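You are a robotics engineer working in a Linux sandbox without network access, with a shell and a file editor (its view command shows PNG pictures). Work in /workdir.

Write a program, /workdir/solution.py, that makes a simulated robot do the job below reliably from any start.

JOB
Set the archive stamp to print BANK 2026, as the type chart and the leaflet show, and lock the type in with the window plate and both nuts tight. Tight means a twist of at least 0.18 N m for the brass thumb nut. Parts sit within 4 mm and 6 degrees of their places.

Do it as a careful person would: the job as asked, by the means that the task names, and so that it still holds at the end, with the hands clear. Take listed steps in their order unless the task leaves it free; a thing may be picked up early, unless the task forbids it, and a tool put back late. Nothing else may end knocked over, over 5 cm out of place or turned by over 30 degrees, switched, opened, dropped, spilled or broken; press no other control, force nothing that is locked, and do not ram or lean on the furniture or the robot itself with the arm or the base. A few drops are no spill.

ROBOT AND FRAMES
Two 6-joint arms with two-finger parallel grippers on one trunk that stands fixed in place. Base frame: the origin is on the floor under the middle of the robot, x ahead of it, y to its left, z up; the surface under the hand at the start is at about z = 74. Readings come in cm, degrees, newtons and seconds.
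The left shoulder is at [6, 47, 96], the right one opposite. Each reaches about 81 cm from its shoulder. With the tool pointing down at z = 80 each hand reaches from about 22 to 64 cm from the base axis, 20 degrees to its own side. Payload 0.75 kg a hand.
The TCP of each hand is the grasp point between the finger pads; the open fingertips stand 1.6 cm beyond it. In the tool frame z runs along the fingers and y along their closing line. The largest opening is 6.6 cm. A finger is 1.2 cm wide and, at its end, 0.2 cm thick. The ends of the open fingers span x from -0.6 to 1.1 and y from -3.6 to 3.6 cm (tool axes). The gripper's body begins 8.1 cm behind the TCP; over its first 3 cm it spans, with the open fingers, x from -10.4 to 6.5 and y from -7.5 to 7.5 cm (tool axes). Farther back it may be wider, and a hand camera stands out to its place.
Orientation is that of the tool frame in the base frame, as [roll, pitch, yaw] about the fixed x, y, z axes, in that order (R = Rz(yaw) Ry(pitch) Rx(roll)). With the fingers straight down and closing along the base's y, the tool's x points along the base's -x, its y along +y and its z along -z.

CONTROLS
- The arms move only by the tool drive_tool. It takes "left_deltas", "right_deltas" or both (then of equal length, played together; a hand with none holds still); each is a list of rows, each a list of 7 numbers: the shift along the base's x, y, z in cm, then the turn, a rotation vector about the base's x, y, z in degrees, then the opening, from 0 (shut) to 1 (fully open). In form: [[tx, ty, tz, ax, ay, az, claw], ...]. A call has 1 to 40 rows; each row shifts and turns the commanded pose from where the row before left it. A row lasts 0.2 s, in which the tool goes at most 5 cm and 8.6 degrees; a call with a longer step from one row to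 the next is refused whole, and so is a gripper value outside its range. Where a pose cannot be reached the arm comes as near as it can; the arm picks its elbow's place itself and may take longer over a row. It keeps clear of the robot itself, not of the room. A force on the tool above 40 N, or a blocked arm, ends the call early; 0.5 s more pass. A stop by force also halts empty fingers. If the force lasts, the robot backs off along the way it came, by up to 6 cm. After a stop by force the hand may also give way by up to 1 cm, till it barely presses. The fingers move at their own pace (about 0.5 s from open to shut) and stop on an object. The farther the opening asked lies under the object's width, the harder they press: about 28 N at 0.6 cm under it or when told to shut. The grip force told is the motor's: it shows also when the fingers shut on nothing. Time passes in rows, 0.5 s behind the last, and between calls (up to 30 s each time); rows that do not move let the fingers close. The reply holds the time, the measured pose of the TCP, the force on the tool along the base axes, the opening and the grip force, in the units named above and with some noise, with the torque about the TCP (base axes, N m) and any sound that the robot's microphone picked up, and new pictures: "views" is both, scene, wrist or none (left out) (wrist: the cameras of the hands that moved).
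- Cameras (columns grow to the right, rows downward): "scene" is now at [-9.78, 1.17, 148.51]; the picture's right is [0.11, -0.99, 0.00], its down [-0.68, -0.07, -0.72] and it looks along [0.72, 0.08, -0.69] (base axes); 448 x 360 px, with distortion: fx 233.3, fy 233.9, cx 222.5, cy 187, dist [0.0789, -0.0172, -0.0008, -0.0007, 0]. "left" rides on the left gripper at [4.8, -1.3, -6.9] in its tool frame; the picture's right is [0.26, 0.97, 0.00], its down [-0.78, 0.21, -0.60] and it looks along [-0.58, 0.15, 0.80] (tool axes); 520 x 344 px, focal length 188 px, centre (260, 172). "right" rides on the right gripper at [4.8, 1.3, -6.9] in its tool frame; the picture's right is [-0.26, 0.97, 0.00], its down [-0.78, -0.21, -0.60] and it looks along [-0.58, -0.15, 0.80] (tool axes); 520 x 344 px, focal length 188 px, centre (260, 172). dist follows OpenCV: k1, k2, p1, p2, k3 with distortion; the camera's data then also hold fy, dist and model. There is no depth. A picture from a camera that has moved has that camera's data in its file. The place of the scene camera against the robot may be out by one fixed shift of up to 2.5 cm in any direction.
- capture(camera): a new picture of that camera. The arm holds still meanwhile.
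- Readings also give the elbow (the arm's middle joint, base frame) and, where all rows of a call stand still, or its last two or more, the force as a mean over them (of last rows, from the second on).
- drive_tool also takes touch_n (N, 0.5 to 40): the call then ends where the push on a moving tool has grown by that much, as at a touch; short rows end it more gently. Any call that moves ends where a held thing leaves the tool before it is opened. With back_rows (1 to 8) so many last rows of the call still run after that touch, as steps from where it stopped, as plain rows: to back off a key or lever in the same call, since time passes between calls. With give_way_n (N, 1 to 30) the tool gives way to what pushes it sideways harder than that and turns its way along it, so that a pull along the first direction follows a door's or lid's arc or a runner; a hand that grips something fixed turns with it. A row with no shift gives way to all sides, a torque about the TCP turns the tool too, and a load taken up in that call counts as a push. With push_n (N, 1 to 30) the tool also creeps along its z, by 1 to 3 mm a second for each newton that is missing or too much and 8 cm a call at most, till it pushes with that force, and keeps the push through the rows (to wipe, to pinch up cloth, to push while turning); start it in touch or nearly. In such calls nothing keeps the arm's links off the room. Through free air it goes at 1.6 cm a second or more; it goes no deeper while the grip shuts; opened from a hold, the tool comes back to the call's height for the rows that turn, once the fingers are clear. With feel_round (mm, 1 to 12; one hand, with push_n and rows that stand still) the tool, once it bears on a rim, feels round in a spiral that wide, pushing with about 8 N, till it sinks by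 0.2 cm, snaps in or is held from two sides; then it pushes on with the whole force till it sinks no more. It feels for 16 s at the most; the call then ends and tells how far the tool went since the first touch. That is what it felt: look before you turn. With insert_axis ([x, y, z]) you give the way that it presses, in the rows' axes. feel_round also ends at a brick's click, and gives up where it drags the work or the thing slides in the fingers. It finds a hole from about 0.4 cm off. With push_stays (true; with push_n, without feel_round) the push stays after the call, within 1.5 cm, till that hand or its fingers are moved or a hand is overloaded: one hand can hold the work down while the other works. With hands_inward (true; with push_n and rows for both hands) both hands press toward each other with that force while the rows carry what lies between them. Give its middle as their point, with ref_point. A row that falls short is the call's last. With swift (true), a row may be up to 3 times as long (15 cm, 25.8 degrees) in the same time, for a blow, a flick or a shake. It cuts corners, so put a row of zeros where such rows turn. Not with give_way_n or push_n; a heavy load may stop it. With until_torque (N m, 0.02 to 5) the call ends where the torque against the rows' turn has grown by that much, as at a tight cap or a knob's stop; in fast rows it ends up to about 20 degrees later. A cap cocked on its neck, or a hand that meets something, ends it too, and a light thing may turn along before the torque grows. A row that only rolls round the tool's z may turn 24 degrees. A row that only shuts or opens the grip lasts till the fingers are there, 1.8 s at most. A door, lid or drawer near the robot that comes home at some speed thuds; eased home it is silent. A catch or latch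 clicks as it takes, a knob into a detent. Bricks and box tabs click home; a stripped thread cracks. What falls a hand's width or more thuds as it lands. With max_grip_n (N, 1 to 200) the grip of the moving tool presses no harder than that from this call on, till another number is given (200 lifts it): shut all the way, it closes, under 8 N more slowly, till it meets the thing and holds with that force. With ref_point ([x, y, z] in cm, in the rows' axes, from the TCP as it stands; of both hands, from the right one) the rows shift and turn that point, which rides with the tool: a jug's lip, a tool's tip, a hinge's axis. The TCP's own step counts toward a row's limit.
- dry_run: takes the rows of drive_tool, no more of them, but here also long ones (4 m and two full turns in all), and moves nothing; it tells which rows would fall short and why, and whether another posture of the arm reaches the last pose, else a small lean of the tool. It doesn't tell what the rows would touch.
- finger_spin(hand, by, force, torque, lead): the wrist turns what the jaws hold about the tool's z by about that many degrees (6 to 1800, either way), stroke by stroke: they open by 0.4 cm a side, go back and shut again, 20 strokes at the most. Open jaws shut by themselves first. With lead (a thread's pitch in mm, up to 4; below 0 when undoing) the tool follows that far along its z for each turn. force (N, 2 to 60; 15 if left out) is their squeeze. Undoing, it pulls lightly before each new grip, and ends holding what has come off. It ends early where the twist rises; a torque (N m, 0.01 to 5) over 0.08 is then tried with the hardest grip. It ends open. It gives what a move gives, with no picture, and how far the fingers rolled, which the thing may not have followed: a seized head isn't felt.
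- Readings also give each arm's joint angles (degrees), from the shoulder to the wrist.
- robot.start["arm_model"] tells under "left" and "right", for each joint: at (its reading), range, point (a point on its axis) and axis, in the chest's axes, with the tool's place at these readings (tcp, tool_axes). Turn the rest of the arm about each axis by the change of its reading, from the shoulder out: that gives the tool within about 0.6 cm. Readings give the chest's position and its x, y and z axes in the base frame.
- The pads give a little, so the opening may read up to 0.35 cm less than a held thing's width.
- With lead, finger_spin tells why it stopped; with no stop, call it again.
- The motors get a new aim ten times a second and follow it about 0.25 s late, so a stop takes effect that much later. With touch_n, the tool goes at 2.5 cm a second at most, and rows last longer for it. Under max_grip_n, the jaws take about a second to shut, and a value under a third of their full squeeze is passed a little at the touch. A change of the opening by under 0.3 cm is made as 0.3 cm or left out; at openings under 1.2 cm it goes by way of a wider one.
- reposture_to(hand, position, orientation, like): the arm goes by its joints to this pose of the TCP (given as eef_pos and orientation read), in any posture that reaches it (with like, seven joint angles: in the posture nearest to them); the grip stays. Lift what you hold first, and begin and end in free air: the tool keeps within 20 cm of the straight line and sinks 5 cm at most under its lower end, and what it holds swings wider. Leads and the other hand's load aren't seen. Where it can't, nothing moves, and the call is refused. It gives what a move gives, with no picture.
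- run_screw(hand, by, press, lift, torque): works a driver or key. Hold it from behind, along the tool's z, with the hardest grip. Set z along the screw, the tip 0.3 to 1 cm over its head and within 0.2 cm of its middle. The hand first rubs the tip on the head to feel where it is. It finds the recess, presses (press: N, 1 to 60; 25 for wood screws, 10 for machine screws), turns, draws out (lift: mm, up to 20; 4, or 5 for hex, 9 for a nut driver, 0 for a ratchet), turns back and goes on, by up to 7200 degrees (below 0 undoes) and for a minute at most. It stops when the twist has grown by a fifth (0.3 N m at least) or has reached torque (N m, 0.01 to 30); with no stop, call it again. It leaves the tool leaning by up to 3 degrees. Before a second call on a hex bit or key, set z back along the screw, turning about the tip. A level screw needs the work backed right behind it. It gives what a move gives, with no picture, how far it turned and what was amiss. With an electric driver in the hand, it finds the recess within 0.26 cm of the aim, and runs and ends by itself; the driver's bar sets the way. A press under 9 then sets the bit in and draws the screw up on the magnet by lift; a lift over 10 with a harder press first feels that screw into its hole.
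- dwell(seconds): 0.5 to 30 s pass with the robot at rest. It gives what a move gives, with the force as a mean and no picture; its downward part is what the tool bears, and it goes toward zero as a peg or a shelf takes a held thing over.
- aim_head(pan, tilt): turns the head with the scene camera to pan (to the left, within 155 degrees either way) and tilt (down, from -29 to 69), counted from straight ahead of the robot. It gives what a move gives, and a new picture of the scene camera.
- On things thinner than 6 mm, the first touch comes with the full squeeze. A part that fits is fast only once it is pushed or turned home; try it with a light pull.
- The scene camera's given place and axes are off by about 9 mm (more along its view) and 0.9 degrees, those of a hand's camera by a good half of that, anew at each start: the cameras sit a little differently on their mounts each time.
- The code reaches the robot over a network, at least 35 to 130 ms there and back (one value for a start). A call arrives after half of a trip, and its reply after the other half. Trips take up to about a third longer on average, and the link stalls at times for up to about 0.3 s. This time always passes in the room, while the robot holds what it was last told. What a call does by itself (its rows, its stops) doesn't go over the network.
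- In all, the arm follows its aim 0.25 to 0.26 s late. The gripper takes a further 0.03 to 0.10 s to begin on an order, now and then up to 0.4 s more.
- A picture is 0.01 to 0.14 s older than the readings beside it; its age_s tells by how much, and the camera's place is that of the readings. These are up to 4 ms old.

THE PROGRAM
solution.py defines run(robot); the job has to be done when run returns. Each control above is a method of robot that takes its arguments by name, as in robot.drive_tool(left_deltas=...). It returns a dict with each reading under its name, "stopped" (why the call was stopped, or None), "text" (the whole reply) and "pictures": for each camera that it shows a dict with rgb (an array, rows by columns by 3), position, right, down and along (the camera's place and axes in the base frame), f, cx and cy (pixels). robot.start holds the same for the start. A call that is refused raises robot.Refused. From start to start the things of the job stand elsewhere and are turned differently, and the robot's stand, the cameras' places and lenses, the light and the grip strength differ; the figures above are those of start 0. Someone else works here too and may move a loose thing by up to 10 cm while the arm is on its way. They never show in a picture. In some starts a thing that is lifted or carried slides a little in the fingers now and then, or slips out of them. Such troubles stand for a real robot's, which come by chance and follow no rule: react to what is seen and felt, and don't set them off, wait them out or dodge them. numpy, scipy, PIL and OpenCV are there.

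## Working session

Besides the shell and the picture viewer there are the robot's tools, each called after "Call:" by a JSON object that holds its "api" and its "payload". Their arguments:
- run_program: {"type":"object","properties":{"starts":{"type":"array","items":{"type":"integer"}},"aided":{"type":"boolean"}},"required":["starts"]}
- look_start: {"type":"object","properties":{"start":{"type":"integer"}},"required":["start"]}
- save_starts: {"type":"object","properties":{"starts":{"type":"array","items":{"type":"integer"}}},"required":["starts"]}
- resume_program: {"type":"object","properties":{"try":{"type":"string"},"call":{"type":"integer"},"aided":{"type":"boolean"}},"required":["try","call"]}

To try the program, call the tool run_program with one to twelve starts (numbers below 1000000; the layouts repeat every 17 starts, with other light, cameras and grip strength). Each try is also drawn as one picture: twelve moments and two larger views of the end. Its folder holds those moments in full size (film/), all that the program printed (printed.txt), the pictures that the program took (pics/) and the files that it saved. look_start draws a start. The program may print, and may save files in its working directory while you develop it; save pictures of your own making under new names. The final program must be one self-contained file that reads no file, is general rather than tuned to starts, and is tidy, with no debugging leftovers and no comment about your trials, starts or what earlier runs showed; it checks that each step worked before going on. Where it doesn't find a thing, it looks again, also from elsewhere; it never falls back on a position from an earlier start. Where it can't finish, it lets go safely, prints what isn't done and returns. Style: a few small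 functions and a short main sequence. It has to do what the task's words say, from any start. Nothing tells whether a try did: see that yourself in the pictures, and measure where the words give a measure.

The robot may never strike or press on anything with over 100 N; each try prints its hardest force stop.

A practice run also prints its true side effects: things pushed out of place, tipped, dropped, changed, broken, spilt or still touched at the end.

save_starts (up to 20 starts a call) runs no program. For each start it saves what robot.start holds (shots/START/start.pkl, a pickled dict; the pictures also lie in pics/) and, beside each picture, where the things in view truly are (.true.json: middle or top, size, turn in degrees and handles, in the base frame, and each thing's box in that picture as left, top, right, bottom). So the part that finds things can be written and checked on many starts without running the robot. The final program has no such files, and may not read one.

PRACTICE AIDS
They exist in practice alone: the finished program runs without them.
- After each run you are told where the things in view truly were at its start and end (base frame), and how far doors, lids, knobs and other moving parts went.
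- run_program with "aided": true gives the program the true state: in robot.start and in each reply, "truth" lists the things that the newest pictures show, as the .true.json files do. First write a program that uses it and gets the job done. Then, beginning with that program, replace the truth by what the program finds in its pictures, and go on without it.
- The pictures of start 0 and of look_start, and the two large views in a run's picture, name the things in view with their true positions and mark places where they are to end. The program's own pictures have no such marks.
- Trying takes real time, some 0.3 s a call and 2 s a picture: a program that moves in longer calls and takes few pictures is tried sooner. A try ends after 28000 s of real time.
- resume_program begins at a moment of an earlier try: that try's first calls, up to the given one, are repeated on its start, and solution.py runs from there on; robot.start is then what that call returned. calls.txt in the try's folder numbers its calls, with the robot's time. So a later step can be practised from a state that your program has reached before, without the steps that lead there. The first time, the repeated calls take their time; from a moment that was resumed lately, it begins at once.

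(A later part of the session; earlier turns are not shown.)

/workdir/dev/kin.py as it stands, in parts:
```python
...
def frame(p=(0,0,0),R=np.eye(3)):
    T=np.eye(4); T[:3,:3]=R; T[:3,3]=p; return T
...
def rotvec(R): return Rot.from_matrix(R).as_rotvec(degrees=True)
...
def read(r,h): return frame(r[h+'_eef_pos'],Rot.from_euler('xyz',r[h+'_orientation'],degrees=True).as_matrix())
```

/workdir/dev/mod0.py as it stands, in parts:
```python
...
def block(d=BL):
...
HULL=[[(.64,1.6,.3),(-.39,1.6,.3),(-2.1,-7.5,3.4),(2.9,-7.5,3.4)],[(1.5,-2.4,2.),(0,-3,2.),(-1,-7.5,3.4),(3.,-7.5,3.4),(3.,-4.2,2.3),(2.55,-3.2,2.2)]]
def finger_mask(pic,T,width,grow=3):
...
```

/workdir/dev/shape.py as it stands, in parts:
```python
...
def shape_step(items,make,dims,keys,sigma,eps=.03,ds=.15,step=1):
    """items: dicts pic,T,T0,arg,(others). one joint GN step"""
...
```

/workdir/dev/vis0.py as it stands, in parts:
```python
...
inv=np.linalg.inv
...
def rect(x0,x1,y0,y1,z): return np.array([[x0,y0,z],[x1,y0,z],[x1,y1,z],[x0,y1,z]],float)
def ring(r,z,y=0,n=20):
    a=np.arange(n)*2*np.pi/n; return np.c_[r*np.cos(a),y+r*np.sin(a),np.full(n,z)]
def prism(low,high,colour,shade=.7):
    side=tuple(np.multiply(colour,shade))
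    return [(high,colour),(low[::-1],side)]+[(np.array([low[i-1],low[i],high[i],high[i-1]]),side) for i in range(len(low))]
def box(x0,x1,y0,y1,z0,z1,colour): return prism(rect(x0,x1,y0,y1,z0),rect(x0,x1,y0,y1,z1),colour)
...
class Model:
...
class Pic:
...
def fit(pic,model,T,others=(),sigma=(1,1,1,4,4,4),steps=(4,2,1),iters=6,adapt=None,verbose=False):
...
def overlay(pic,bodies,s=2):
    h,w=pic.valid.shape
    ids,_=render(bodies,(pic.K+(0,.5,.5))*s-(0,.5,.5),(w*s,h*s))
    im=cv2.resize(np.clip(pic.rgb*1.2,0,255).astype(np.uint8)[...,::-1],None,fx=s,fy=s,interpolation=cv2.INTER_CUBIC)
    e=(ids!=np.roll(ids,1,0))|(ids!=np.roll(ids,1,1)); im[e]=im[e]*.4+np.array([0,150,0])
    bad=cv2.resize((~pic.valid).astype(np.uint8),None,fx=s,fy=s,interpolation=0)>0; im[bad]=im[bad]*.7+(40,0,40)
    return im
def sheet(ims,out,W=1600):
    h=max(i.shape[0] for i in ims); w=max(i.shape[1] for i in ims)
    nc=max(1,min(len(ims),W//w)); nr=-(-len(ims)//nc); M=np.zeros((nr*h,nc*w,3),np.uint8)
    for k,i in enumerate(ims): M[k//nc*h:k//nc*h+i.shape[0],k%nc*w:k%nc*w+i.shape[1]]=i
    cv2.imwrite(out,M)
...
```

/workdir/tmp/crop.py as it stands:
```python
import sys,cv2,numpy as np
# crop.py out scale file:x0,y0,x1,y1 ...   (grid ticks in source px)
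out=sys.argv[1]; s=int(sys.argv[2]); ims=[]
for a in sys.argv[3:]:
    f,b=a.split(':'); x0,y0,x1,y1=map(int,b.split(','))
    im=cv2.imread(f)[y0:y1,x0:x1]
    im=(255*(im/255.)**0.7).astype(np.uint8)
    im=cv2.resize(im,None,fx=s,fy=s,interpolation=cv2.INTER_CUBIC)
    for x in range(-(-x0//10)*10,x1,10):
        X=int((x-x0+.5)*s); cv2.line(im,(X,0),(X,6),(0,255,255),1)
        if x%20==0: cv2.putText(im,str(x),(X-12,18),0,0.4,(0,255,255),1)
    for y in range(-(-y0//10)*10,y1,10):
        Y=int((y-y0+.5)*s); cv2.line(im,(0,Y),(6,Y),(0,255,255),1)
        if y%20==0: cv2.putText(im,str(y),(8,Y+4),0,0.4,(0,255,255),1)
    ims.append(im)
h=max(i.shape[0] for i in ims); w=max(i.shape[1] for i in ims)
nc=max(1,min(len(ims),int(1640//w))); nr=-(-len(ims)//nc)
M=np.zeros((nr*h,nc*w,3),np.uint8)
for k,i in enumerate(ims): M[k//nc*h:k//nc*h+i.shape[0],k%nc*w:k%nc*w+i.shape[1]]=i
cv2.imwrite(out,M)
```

View /workdir/tmp/a.png

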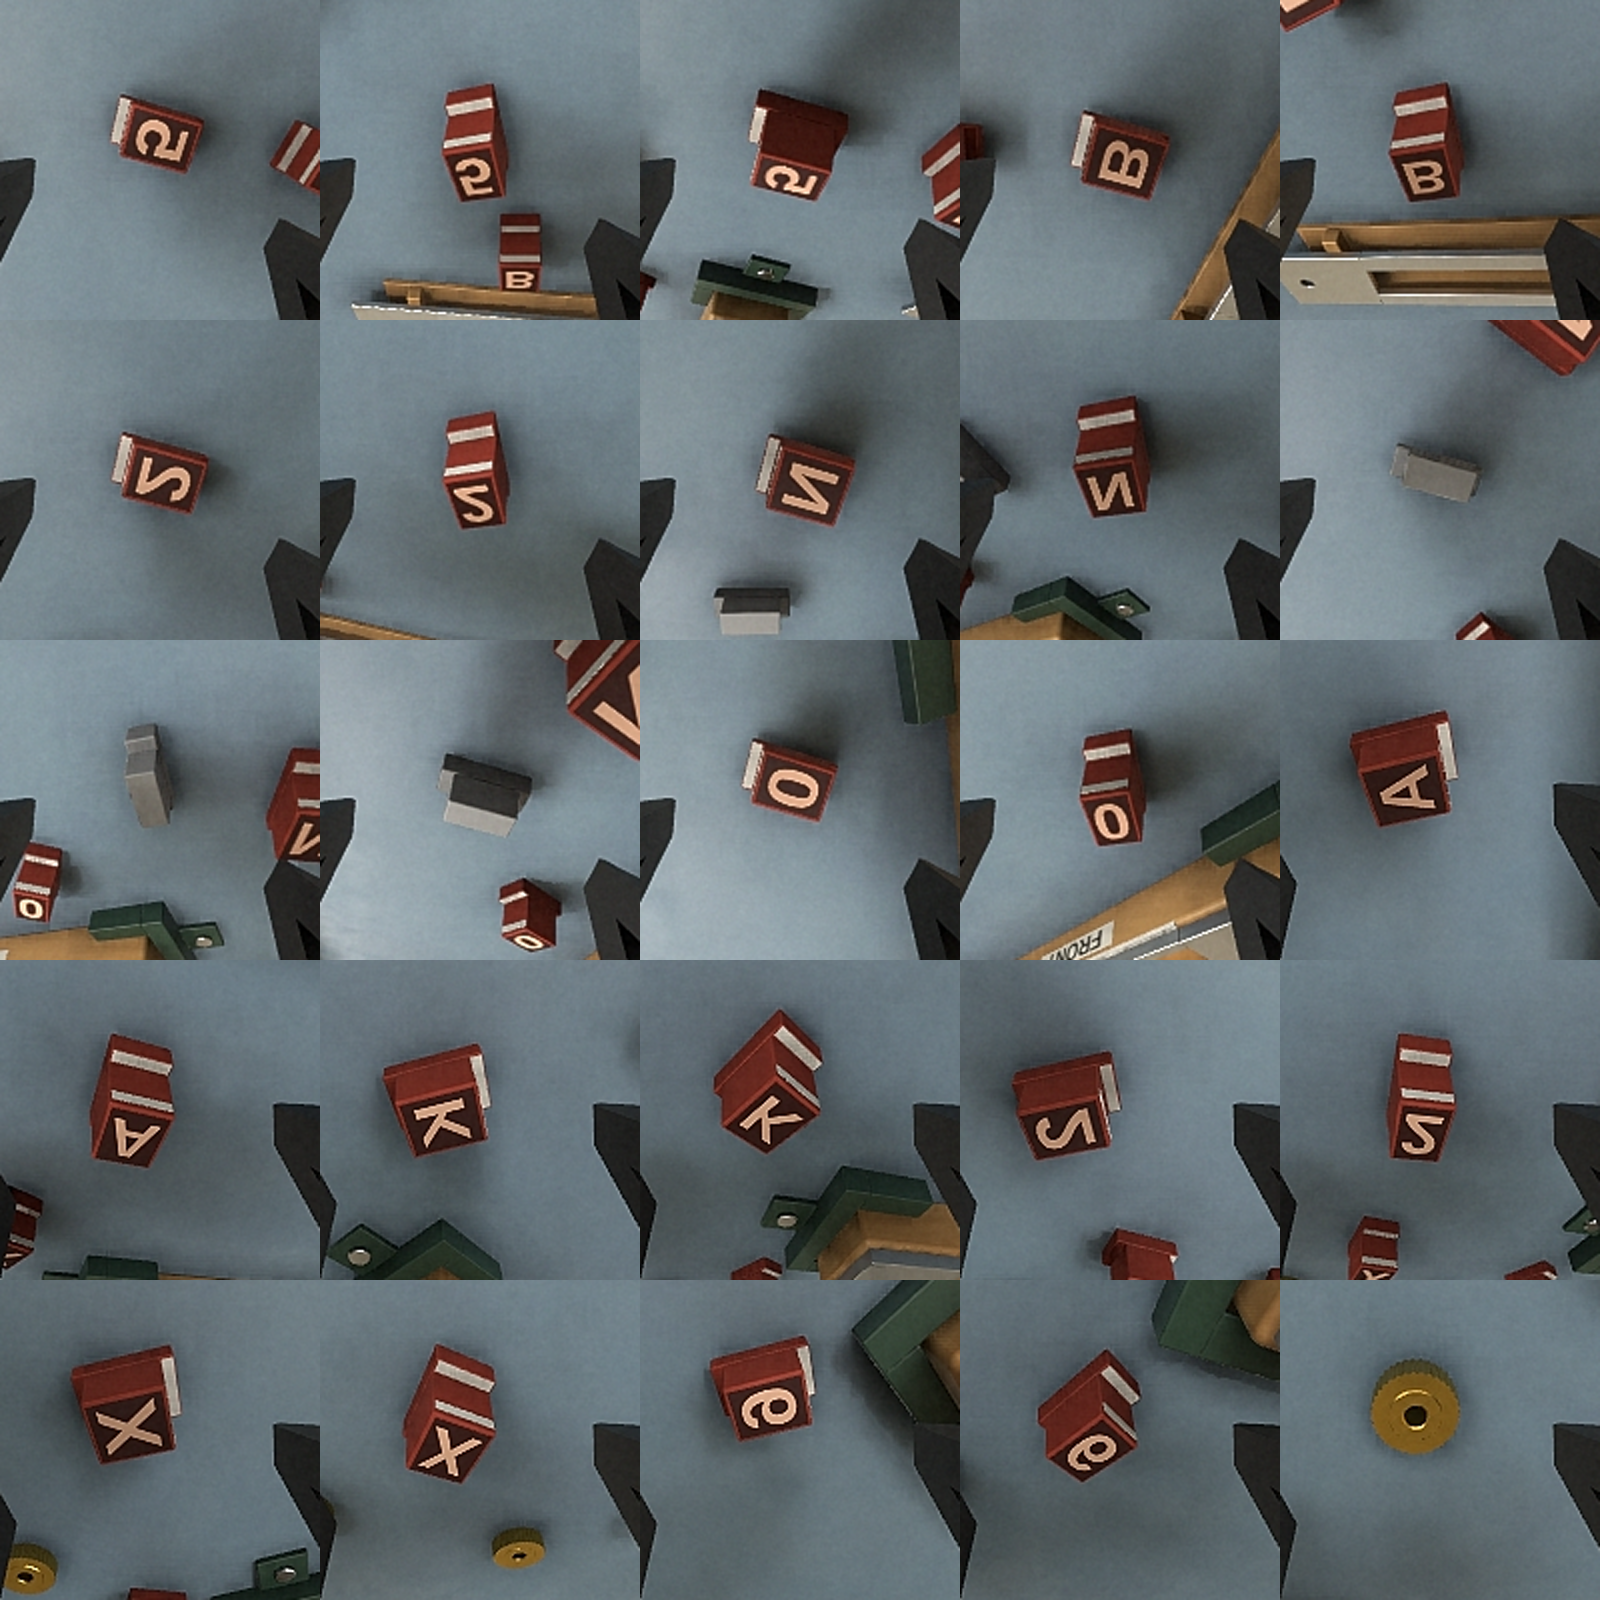

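```bash
cd /workdir && cat > tmp/t2.py <<'E'
import sys; sys.path.insert(0,'dev')
from shape import *
import mod0
LOG,SH=pickle.load(open('runs/005_start13/log.pkl','rb')); EYE=dict(zip(('left','right'),pickle.load(open('tmp/eye13.pkl','rb'))))
mod0.HULL[:]=[[(.64,1.6,.22),(-.39,1.6,.22),(-2.3,-7.5,3.1),(1.9,-3,1.7),(1.9,-7.5,3.1)],[(1.6,-2.2,1.5),(0,-3,1.7),(-1,-7.5,3.4),(2.5,-7.5,3.4),(2.5,-4.2,2.3),(2.2,-3.2,1.9)]]
ims=[]
for i in (0,2,3,4,6,7,9,11,13):
    s=SH[i]; pic=Pic(s['pic']); m=finger_mask(pic,EYE[s['h']],s['width'],1)
    im=(255*(s['pic']['rgb'][...,::-1]/255.)**.6).astype(np.uint8).copy()
    cv2.drawContours(im,cv2.findContours(m.astype(np.uint8),cv2.RETR_LIST,cv2.CHAIN_APPROX_NONE)[0],-1,(0,255,0))
    ims.append(im)
sheet(ims,'tmp/a.png')
E
python3 tmp/t2.py
```

```text
(no output)
```

View /workdir/tmp/a.png

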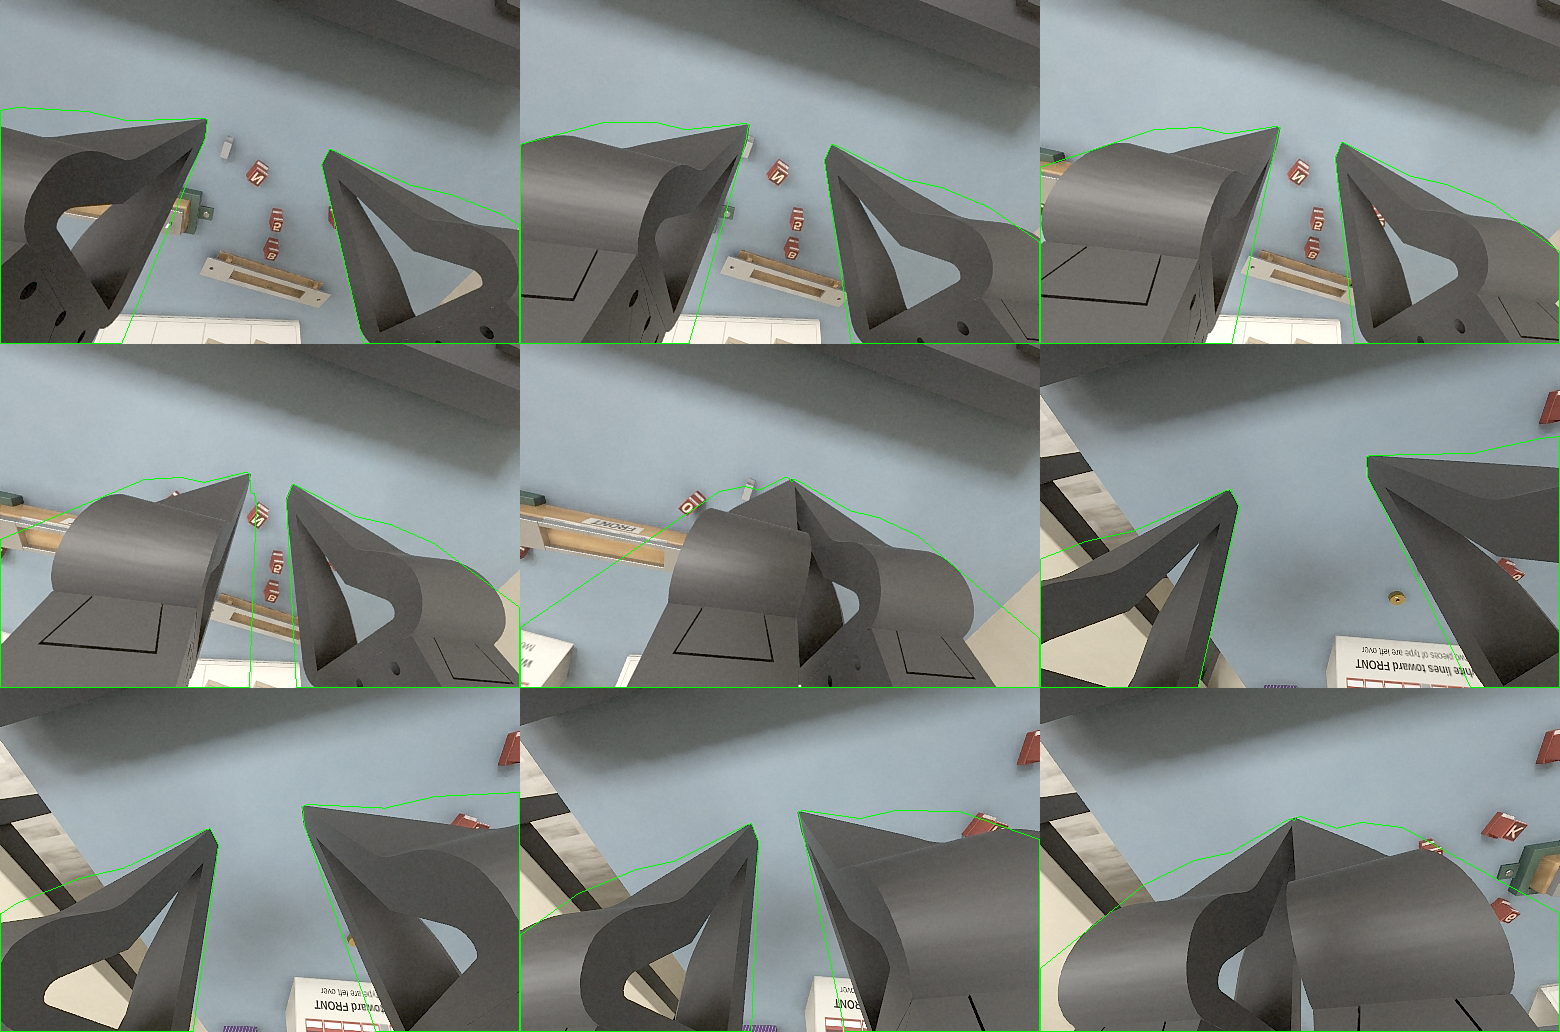

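```bash
cd /workdir && python3 - <<'E'
s=open('dev/mod0.py').read()
i=s.index('HULL=['); j=s.index('\n',i)
s=s[:i]+'HULL=[[(.64,1.6,.22),(-.39,1.6,.22),(-2.3,-7.5,3.1),(1.9,-3,1.7),(1.9,-7.5,3.1)],[(1.6,-2.2,1.5),(0,-3,1.7),(-1,-7.5,3.4),(2.5,-7.5,3.4),(2.5,-4.2,2.3),(2.25,-3.2,1.9)]]'+s[j:]
open('dev/mod0.py','w').write(s)
E
cat > tmp/t3.py <<'E'
import sys,time; sys.path.insert(0,'dev')
from shape import *
LOG,SH=pickle.load(open('runs/005_start13/log.pkl','rb')); EYE=dict(zip(('left','right'),pickle.load(open('tmp/eye13.pkl','rb'))))
def getpic(s):
    pic=Pic(s['pic']); pic.valid=~finger_mask(pic,EYE[s['h']],s['width'],5); return pic
ims=[];res={}
B=frame([45,10,74]); m=block()
for i in range(14,30):
    s=SH[i]; pic=getpic(s); T0=EYE[s['h']]@inv(s['T'])@B; t=time.time()
    T,sc,H,pt=fit(pic,m,T0,sigma=(1,1,1,4,4,4),steps=(8,4,2,1),iters=8)
    W=B@inv(T)@EYE[s['h']]
    print(i,'%.2f'%sc,W[:3,3]-s['T'][:3,3],rotvec(W[:3,:3]@s['T'][:3,:3].T),'%.1fs'%(time.time()-t),[x for x in s['truth'] if x['name']=='stamp block'][0]['centre'])
    ims.append(overlay(pic,[(m,T)],1)); res[i]=T
pickle.dump(res,open('tmp/blk.pkl','wb'))
sheet(ims[:12],'tmp/a.png')
E
python3 tmp/t3.py
```

```text
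14 0.63 [-0.555  0.329 -0.683] [-0.182 -0.785  0.227] 0.3s [45.0, 10.0, 76.6]
15 0.62 [-0.323  0.288 -0.426] [ 0.064 -0.849  0.382] 0.4s [45.0, 10.0, 76.6]
16 0.57 [-0.338 -0.039 -0.664] [ 1.864 -1.389  0.598] 0.4s [45.0, 10.0, 76.6]
17 0.53 [ 0.32   0.423 -0.892] [ 1.773 -0.324  2.506] 0.4s [45.0, 10.0, 76.6]
18 0.58 [ 0.109  0.286 -0.707] [-1.48   0.337  0.064] 0.4s [45.0, 10.0, 76.6]
19 0.58 [-0.154  0.134 -0.752] [-1.635 -1.655  0.627] 0.2s [45.0, 10.0, 76.6]
20 0.62 [ 0.153  0.607 -0.468] [-1.155  2.52   0.632] 0.4s [45.0, 10.0, 76.6]
21 0.61 [ 0.057  0.426 -0.477] [-1.269  1.301  0.543] 0.3s [45.0, 10.0, 76.6]
22 0.64 [ 0.164  0.359 -0.827] [-0.396 -0.29   0.752] 0.3s [45.0, 10.0, 76.6]
23 0.56 [ 0.155  0.36  -0.804] [ 0.355 -0.172  0.987] 0.5s [45.0, 10.0, 76.6]
24 0.56 [-0.164  0.3   -0.525] [-0.282 -0.273  0.446] 0.5s [45.0, 10.0, 76.6]
25 0.39 [-0.687  0.173 -0.802] [ 0.715 -3.481  0.528] 0.5s [45.0, 10.0, 76.6]
26 0.65 [ 0.243  0.129 -0.489] [-0.256  3.701  0.571] 0.4s [45.0, 10.0, 76.6]
27 0.64 [ 0.506  0.036 -0.677] [0.753 8.797 0.505] 0.4s [45.0, 10.0, 76.6]
28 0.62 [ 0.208  0.028 -0.558] [0.531 4.101 0.977] 0.3s [45.0, 10.0, 76.6]
29 0.74 [ 1.971  0.151 -0.818] [ 0.158 11.596  0.366] 0.2s [45.0, 10.0, 76.6]
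```

View /workdir/tmp/a.png

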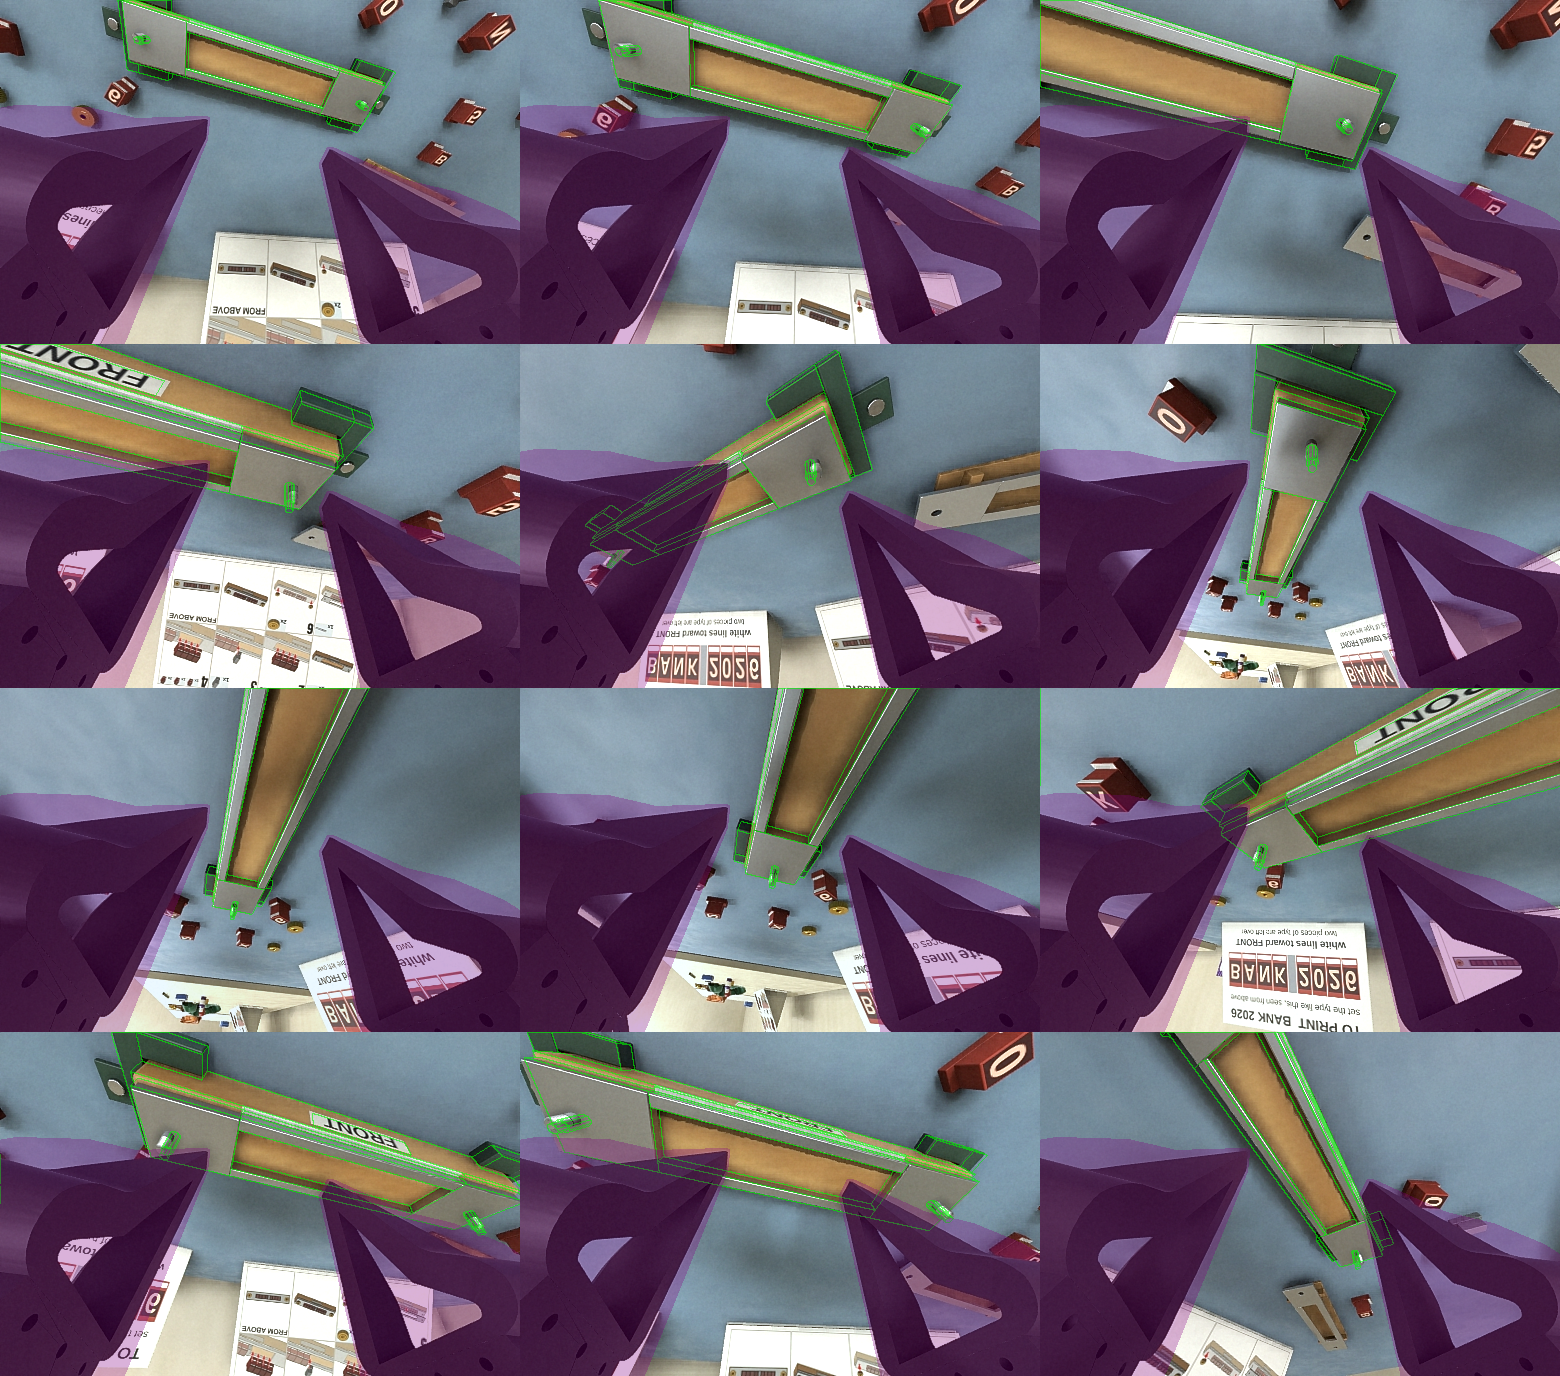

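```bash
cd /workdir && python3 tmp/crop.py tmp/a.png 5 tmp/g/17.png:220,30,380,170 tmp/g/18.png:220,5,380,150 tmp/g/19.png:200,0,360,160 tmp/g/23.png:90,0,250,140
```

```text
(no output)
```

View /workdir/tmp/a.png

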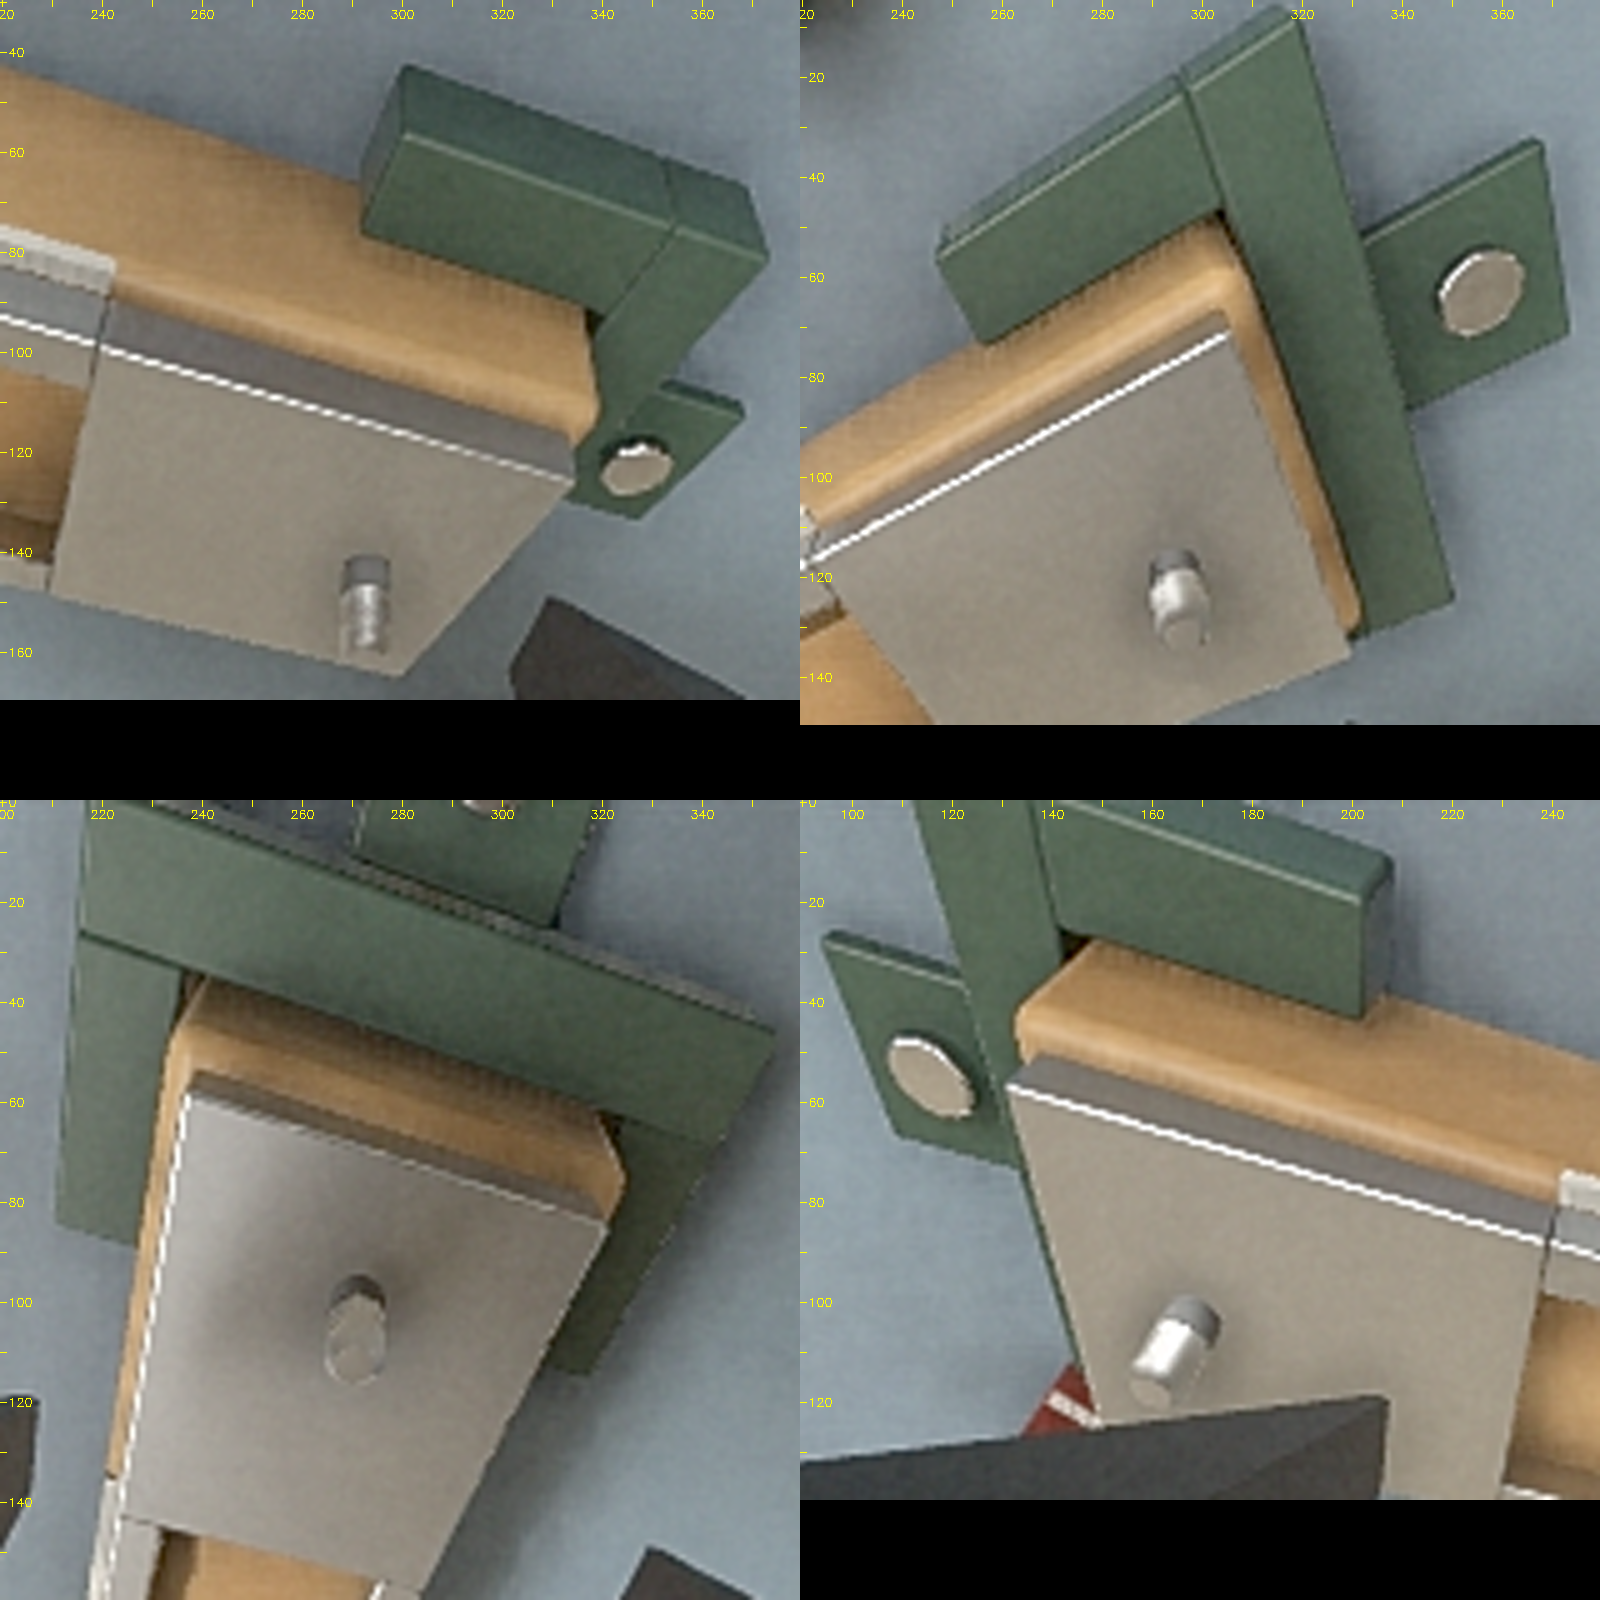

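```bash
cd /workdir && cat > dev/mod1.py <<'E'
from mod0 import *
BL=dict(wx=2.5,wy=13.1,wz=2.8,wr=.2,sx=2.3,sy=12.8,sz=3.6,cx=1.55,cy=7.5,stud=11.,sr=.3,s1=4.0,sh=4.95,tr=.2,th=5.1,gx=3.8,gi=2.6,gy0=10.,gyi=13.2,gy1=14.4,gz=1.2,ly=3.4,lz0=1.,lz1=2.3,wl=7.4,wl1=2.95,bx=1.2,by=16.6,bz=.3,boy=15.5,bor=.55,boz=.5,bev=.05)
def block(d=BL):
    globals().update(d)
    F=box(-wx,wx,-wy,wy,0,wz-wr,WOOD)[2:]+prism(rect(-wx,wx,-wy,wy,wz-wr),rect(-wx+wr,wx-wr,-wy+wr,wy-wr,wz),WOOD,1)
    for s in (-1,1):
        F+=box(*sorted((s*cx,s*sx)),-cy,cy,wz,sz,STEEL)+box(-sx,sx,*sorted((s*cy,s*sy)),wz,sz,STEEL)
        F+=[(rect(*sorted((s*cx,s*(cx+bev))),-cy,cy,sz+.002),STEEL),(rect(*sorted((s*sx,s*(sx-bev))),-sy,sy,sz+.002),STEEL)]
        F+=prism(ring(sr,sz,s*stud,10),ring(sr,s1,s*stud,10),STEEL,.7)+prism(ring(sr,s1,s*stud,10),ring(sr,sh,s*stud,10),STEEL,1.2)+prism(ring(sr,sh,s*stud,10),ring(tr,th,s*stud,10),STEEL,1.1)
        F+=box(-gx,gx,*sorted((s*gyi,s*gy1)),0,gz,GREEN)+box(-bx,bx,*sorted((s*gy1,s*by)),0,bz,GREEN)+[(ring(bor,boz,s*boy,12),STEEL)]
        for t in (-1,1): F+=box(*sorted((t*gi,t*gx)),*sorted((s*gy0,s*gyi)),0,gz,GREEN)
    F+=[(np.array([[-wx-.01,ly,lz0],[-wx-.01,-ly,lz0],[-wx-.01,-ly,lz1],[-wx-.01,ly,lz1]]),(140,135,130))]
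    F+=box(-wx-.01,-sx,-wl,wl,wz-wr,wl1,(170,170,165))
    return Model(F)
E
cat > tmp/common.py <<'E'
import sys,time; sys.path.insert(0,'dev')
from shape import *
from mod1 import *
LOG,SH=pickle.load(open('runs/005_start13/log.pkl','rb')); EYE=dict(zip(('left','right'),pickle.load(open('tmp/eye13.pkl','rb'))))
def getpic(s):
    pic=Pic(s['pic']); pic.valid=~finger_mask(pic,EYE[s['h']],s['width'],5); return pic
E
cat > tmp/t3.py <<'E'
from common import *
B=frame([45,10,74]); m=block(); items=[]
for i in range(14,30):
    s=SH[i]; pic=getpic(s); T0=EYE[s['h']]@inv(s['T'])@B
    T,sc,H,pt=fit(pic,m,T0,sigma=(1,1,1,1,1,1),steps=(8,4,2),iters=8)
    items.append(dict(T=T,T0=T0,views=[(pic,None)],i=i))
keys='wz sx sy sz cx cy stud gx gi gy0 gyi gy1 gz bx by boy bor'.split()
for st in (2,2,2,2,2,2):
    shape_step(items,lambda a,d:block(d),BL,keys,(1,1,1,2,2,2),step=st,ds=.3)
for it in items:
    s=SH[it['i']]; W=B@inv(it['T'])@EYE[s['h']]
    print(it['i'],W[:3,3]-s['T'][:3,3],rotvec(W[:3,:3]@s['T'][:3,:3].T))
pickle.dump((BL,{it['i']:it['T'] for it in items}),open('tmp/blk.pkl','wb'))
E
time python3 tmp/t3.py
```

```text
wz=2.834(0.010) sx=2.292(0.004) sy=12.816(0.013) sz=3.621(0.010) cx=1.546(0.004) cy=7.484(0.012) stud=11.095(0.040) gx=3.818(0.011) gi=2.578(0.011) gy0=9.978(0.016) gyi=13.169(0.028) gy1=14.421(0.020) gz=1.191(0.023) bx=1.219(0.018) by=16.552(0.027) boy=15.629(0.040) bor=0.504(0.029) score 0.782 min 0.569
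wz=2.854(0.010) sx=2.285(0.004) sy=12.816(0.013) sz=3.631(0.010) cx=1.543(0.004) cy=7.476(0.012) stud=11.176(0.030) gx=3.828(0.010) gi=2.574(0.011) gy0=9.960(0.015) gyi=13.143(0.029) gy1=14.434(0.019) gz=1.195(0.023) bx=1.228(0.018) by=16.558(0.025) boy=15.650(0.028) bor=0.494(0.021) score 0.788 min 0.574
wz=2.866(0.010) sx=2.278(0.004) sy=12.815(0.013) sz=3.638(0.010) cx=1.540(0.004) cy=7.472(0.012) stud=11.240(0.026) gx=3.833(0.010) gi=2.572(0.011) gy0=9.951(0.016) gyi=13.127(0.034) gy1=14.441(0.019) gz=1.198(0.023) bx=1.233(0.018) by=16.565(0.024) boy=15.658(0.028) bor=0.492(0.021) score 0.792 min 0.574
wz=2.874(0.010) sx=2.272(0.004) sy=12.816(0.013) sz=3.643(0.010) cx=1.537(0.003) cy=7.472(0.012) stud=11.272(0.023) gx=3.836(0.010) gi=2.571(0.011) gy0=9.946(0.016) gyi=13.114(0.039) gy1=14.446(0.019) gz=1.200(0.023) bx=1.236(0.018) by=16.571(0.024) boy=15.663(0.029) bor=0.491(0.021) score 0.794 min 0.574
wz=2.879(0.010) sx=2.268(0.004) sy=12.815(0.013) sz=3.645(0.010) cx=1.535(0.003) cy=7.471(0.012) stud=11.290(0.022) gx=3.838(0.010) gi=2.570(0.011) gy0=9.942(0.016) gyi=13.105(0.045) gy1=14.449(0.019) gz=1.201(0.023) bx=1.237(0.018) by=16.572(0.024) boy=15.664(0.029) bor=0.490(0.021) score 0.795 min 0.575
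wz=2.882(0.010) sx=2.264(0.004) sy=12.815(0.013) sz=3.646(0.010) cx=1.534(0.003) cy=7.471(0.012) stud=11.298(0.022) gx=3.839(0.010) gi=2.570(0.011) gy0=9.940(0.015) gyi=13.095(0.049) gy1=14.449(0.019) gz=1.202(0.023) bx=1.238(0.018) by=16.572(0.024) boy=15.664(0.029) bor=0.490(0.022) score 0.796 min 0.581
14 [-0.674  0.265 -0.311] [ 0.036 -1.087  0.27 ]
15 [-0.281  0.227 -0.276] [ 0.057 -0.178  0.384]
16 [-0.201  0.022 -0.378] [0.933 0.454 0.253]
17 [ 0.045  0.523 -0.345] [-0.258 -0.337  0.831]
18 [-0.066  0.236 -0.289] [-0.82  -0.004  0.784]
19 [-0.013  0.104 -0.411] [-1.347  0.373  0.491]
20 [-0.023  0.416 -0.321] [-1.263  0.637  0.6  ]
21 [ 0.009  0.265 -0.27 ] [-0.724  0.868  0.658]
22 [-0.056  0.399 -0.259] [ 0.322 -0.098  1.166]
23 [ 0.065  0.391 -0.411] [0.36  0.456 0.953]
24 [-0.19   0.275 -0.325] [-0.032 -0.076  0.511]
25 [-0.2   -0.137 -0.595] [2.374 0.667 0.944]
26 [ 0.043  0.17  -0.159] [-0.358  2.25   0.552]
27 [ 0.066  0.162 -0.333] [-0.135  3.291  0.667]
28 [ 0.029  0.09  -0.361] [0.249 2.612 0.794]
29 [ 0.009  0.356 -0.195] [-0.722  2.322  0.267]
real	1m12.727s
user	1m22.452s
sys	0m0.231s
```

```bash
cd /workdir && cat > tmp/t4.py <<'E'
from common import *
d,TT=pickle.load(open('tmp/blk.pkl','rb')); BL.update(d)
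B=frame([45,10,74]); items=[]
for i in range(14,30):
    s=SH[i]; pic=getpic(s); T0=EYE[s['h']]@inv(s['T'])@B
    items.append(dict(T=TT[i],T0=T0,views=[(pic,None)],i=i))
keys='wz sx sy sz cx cy stud sr th s1 gx gy0 gy1 gz bx by boy bor boz bz wl1 bev'.split()
BL.update(gyi=13.15,gi=2.55)
for st in (1,1,1,1):
    shape_step(items,lambda a,d:block(d),BL,keys,(1,1,1,2,2,2),step=st,ds=.3,eps=.02)
for it in items:
    s=SH[it['i']]; W=B@inv(it['T'])@EYE[s['h']]
    print(it['i'],W[:3,3]-s['T'][:3,3],rotvec(W[:3,:3]@s['T'][:3,:3].T))
pickle.dump((BL,{it['i']:it['T'] for it in items}),open('tmp/blk2.pkl','wb'))
m=block(BL); ims=[]
for k,(x0,y0) in ((3,(130,20)),(4,(130,5)),(5,(150,0)),(7,(150,30)),(9,(70,0)),(13,(140,40))):
    it=items[k]; ims.append(overlay(it['views'][0][0],[(m,it['T'])],3)[y0*3:y0*3+520,x0*3:x0*3+790])
sheet(ims,'tmp/a.png')
E
time python3 tmp/t4.py
```

```text
wz=2.870(0.005) sx=2.245(0.002) sy=12.815(0.006) sz=3.631(0.005) cx=1.536(0.001) cy=7.489(0.005) stud=11.300(0.008) sr=0.298(0.005) th=5.067(0.026) s1=4.050(0.023) gx=3.835(0.004) gy0=9.949(0.007) gy1=14.456(0.008) gz=1.165(0.009) bx=1.242(0.008) by=16.609(0.019) boy=15.641(0.020) bor=0.495(0.011) boz=0.524(0.028) bz=0.231(0.024) wl1=2.903(0.008) bev=0.052(0.001) score 0.685 min 0.421
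wz=2.871(0.004) sx=2.235(0.001) sy=12.815(0.005) sz=3.620(0.004) cx=1.538(0.001) cy=7.497(0.005) stud=11.301(0.007) sr=0.295(0.005) th=5.053(0.024) s1=4.084(0.020) gx=3.834(0.004) gy0=9.955(0.007) gy1=14.465(0.008) gz=1.143(0.009) bx=1.244(0.008) by=16.631(0.018) boy=15.644(0.016) bor=0.499(0.010) boz=0.516(0.025) bz=0.195(0.022) wl1=2.878(0.007) bev=0.047(0.001) score 0.724 min 0.470
wz=2.884(0.003) sx=2.229(0.001) sy=12.817(0.005) sz=3.622(0.004) cx=1.541(0.001) cy=7.503(0.005) stud=11.306(0.007) sr=0.293(0.005) th=5.054(0.024) s1=4.095(0.018) gx=3.832(0.004) gy0=9.963(0.007) gy1=14.475(0.008) gz=1.138(0.008) bx=1.245(0.008) by=16.645(0.018) boy=15.648(0.016) bor=0.498(0.010) boz=0.521(0.023) bz=0.184(0.022) wl1=2.887(0.003) bev=0.043(0.001) score 0.734 min 0.498
wz=2.896(0.003) sx=2.224(0.001) sy=12.820(0.005) sz=3.628(0.004) cx=1.544(0.001) cy=7.508(0.005) stud=11.311(0.007) sr=0.292(0.005) th=5.057(0.023) s1=4.103(0.017) gx=3.832(0.004) gy0=9.972(0.007) gy1=14.485(0.008) gz=1.137(0.008) bx=1.245(0.008) by=16.654(0.019) boy=15.657(0.016) bor=0.500(0.010) boz=0.518(0.023) bz=0.181(0.022) wl1=2.896(0.003) bev=0.041(0.001) score 0.737 min 0.514
14 [-0.323  0.26  -0.367] [0.011 0.126 0.234]
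15 [-0.226  0.215 -0.273] [0.115 0.041 0.37 ]
16 [-0.234  0.079 -0.394] [ 0.707 -0.178  0.306]
17 [ 0.098  0.505 -0.4  ] [ 0.098 -0.057  1.143]
18 [-0.05   0.216 -0.318] [-0.406  0.056  0.921]
19 [ 0.016  0.123 -0.471] [-1.451  0.447  0.604]
20 [-0.023  0.366 -0.303] [-0.946  0.288  0.65 ]
21 [ 0.009  0.232 -0.317] [-0.666  0.609  0.629]
22 [-0.014  0.406 -0.307] [0.205 0.198 1.099]
23 [ 0.078  0.395 -0.425] [0.359 0.562 0.954]
24 [-0.158  0.223 -0.324] [0.182 0.1   0.522]
25 [-0.177 -0.106 -0.677] [2.368 0.293 0.72 ]
26 [ 0.005  0.094 -0.241] [-0.022  1.589  0.437]
27 [-0.006  0.055 -0.365] [0.285 1.925 0.619]
28 [-0.048  0.064 -0.411] [0.521 1.485 0.888]
29 [ 0.313  0.215 -0.267] [-0.268  3.543  0.363]
real	2m36.964s
user	2m43.208s
sys	0m0.532s
```

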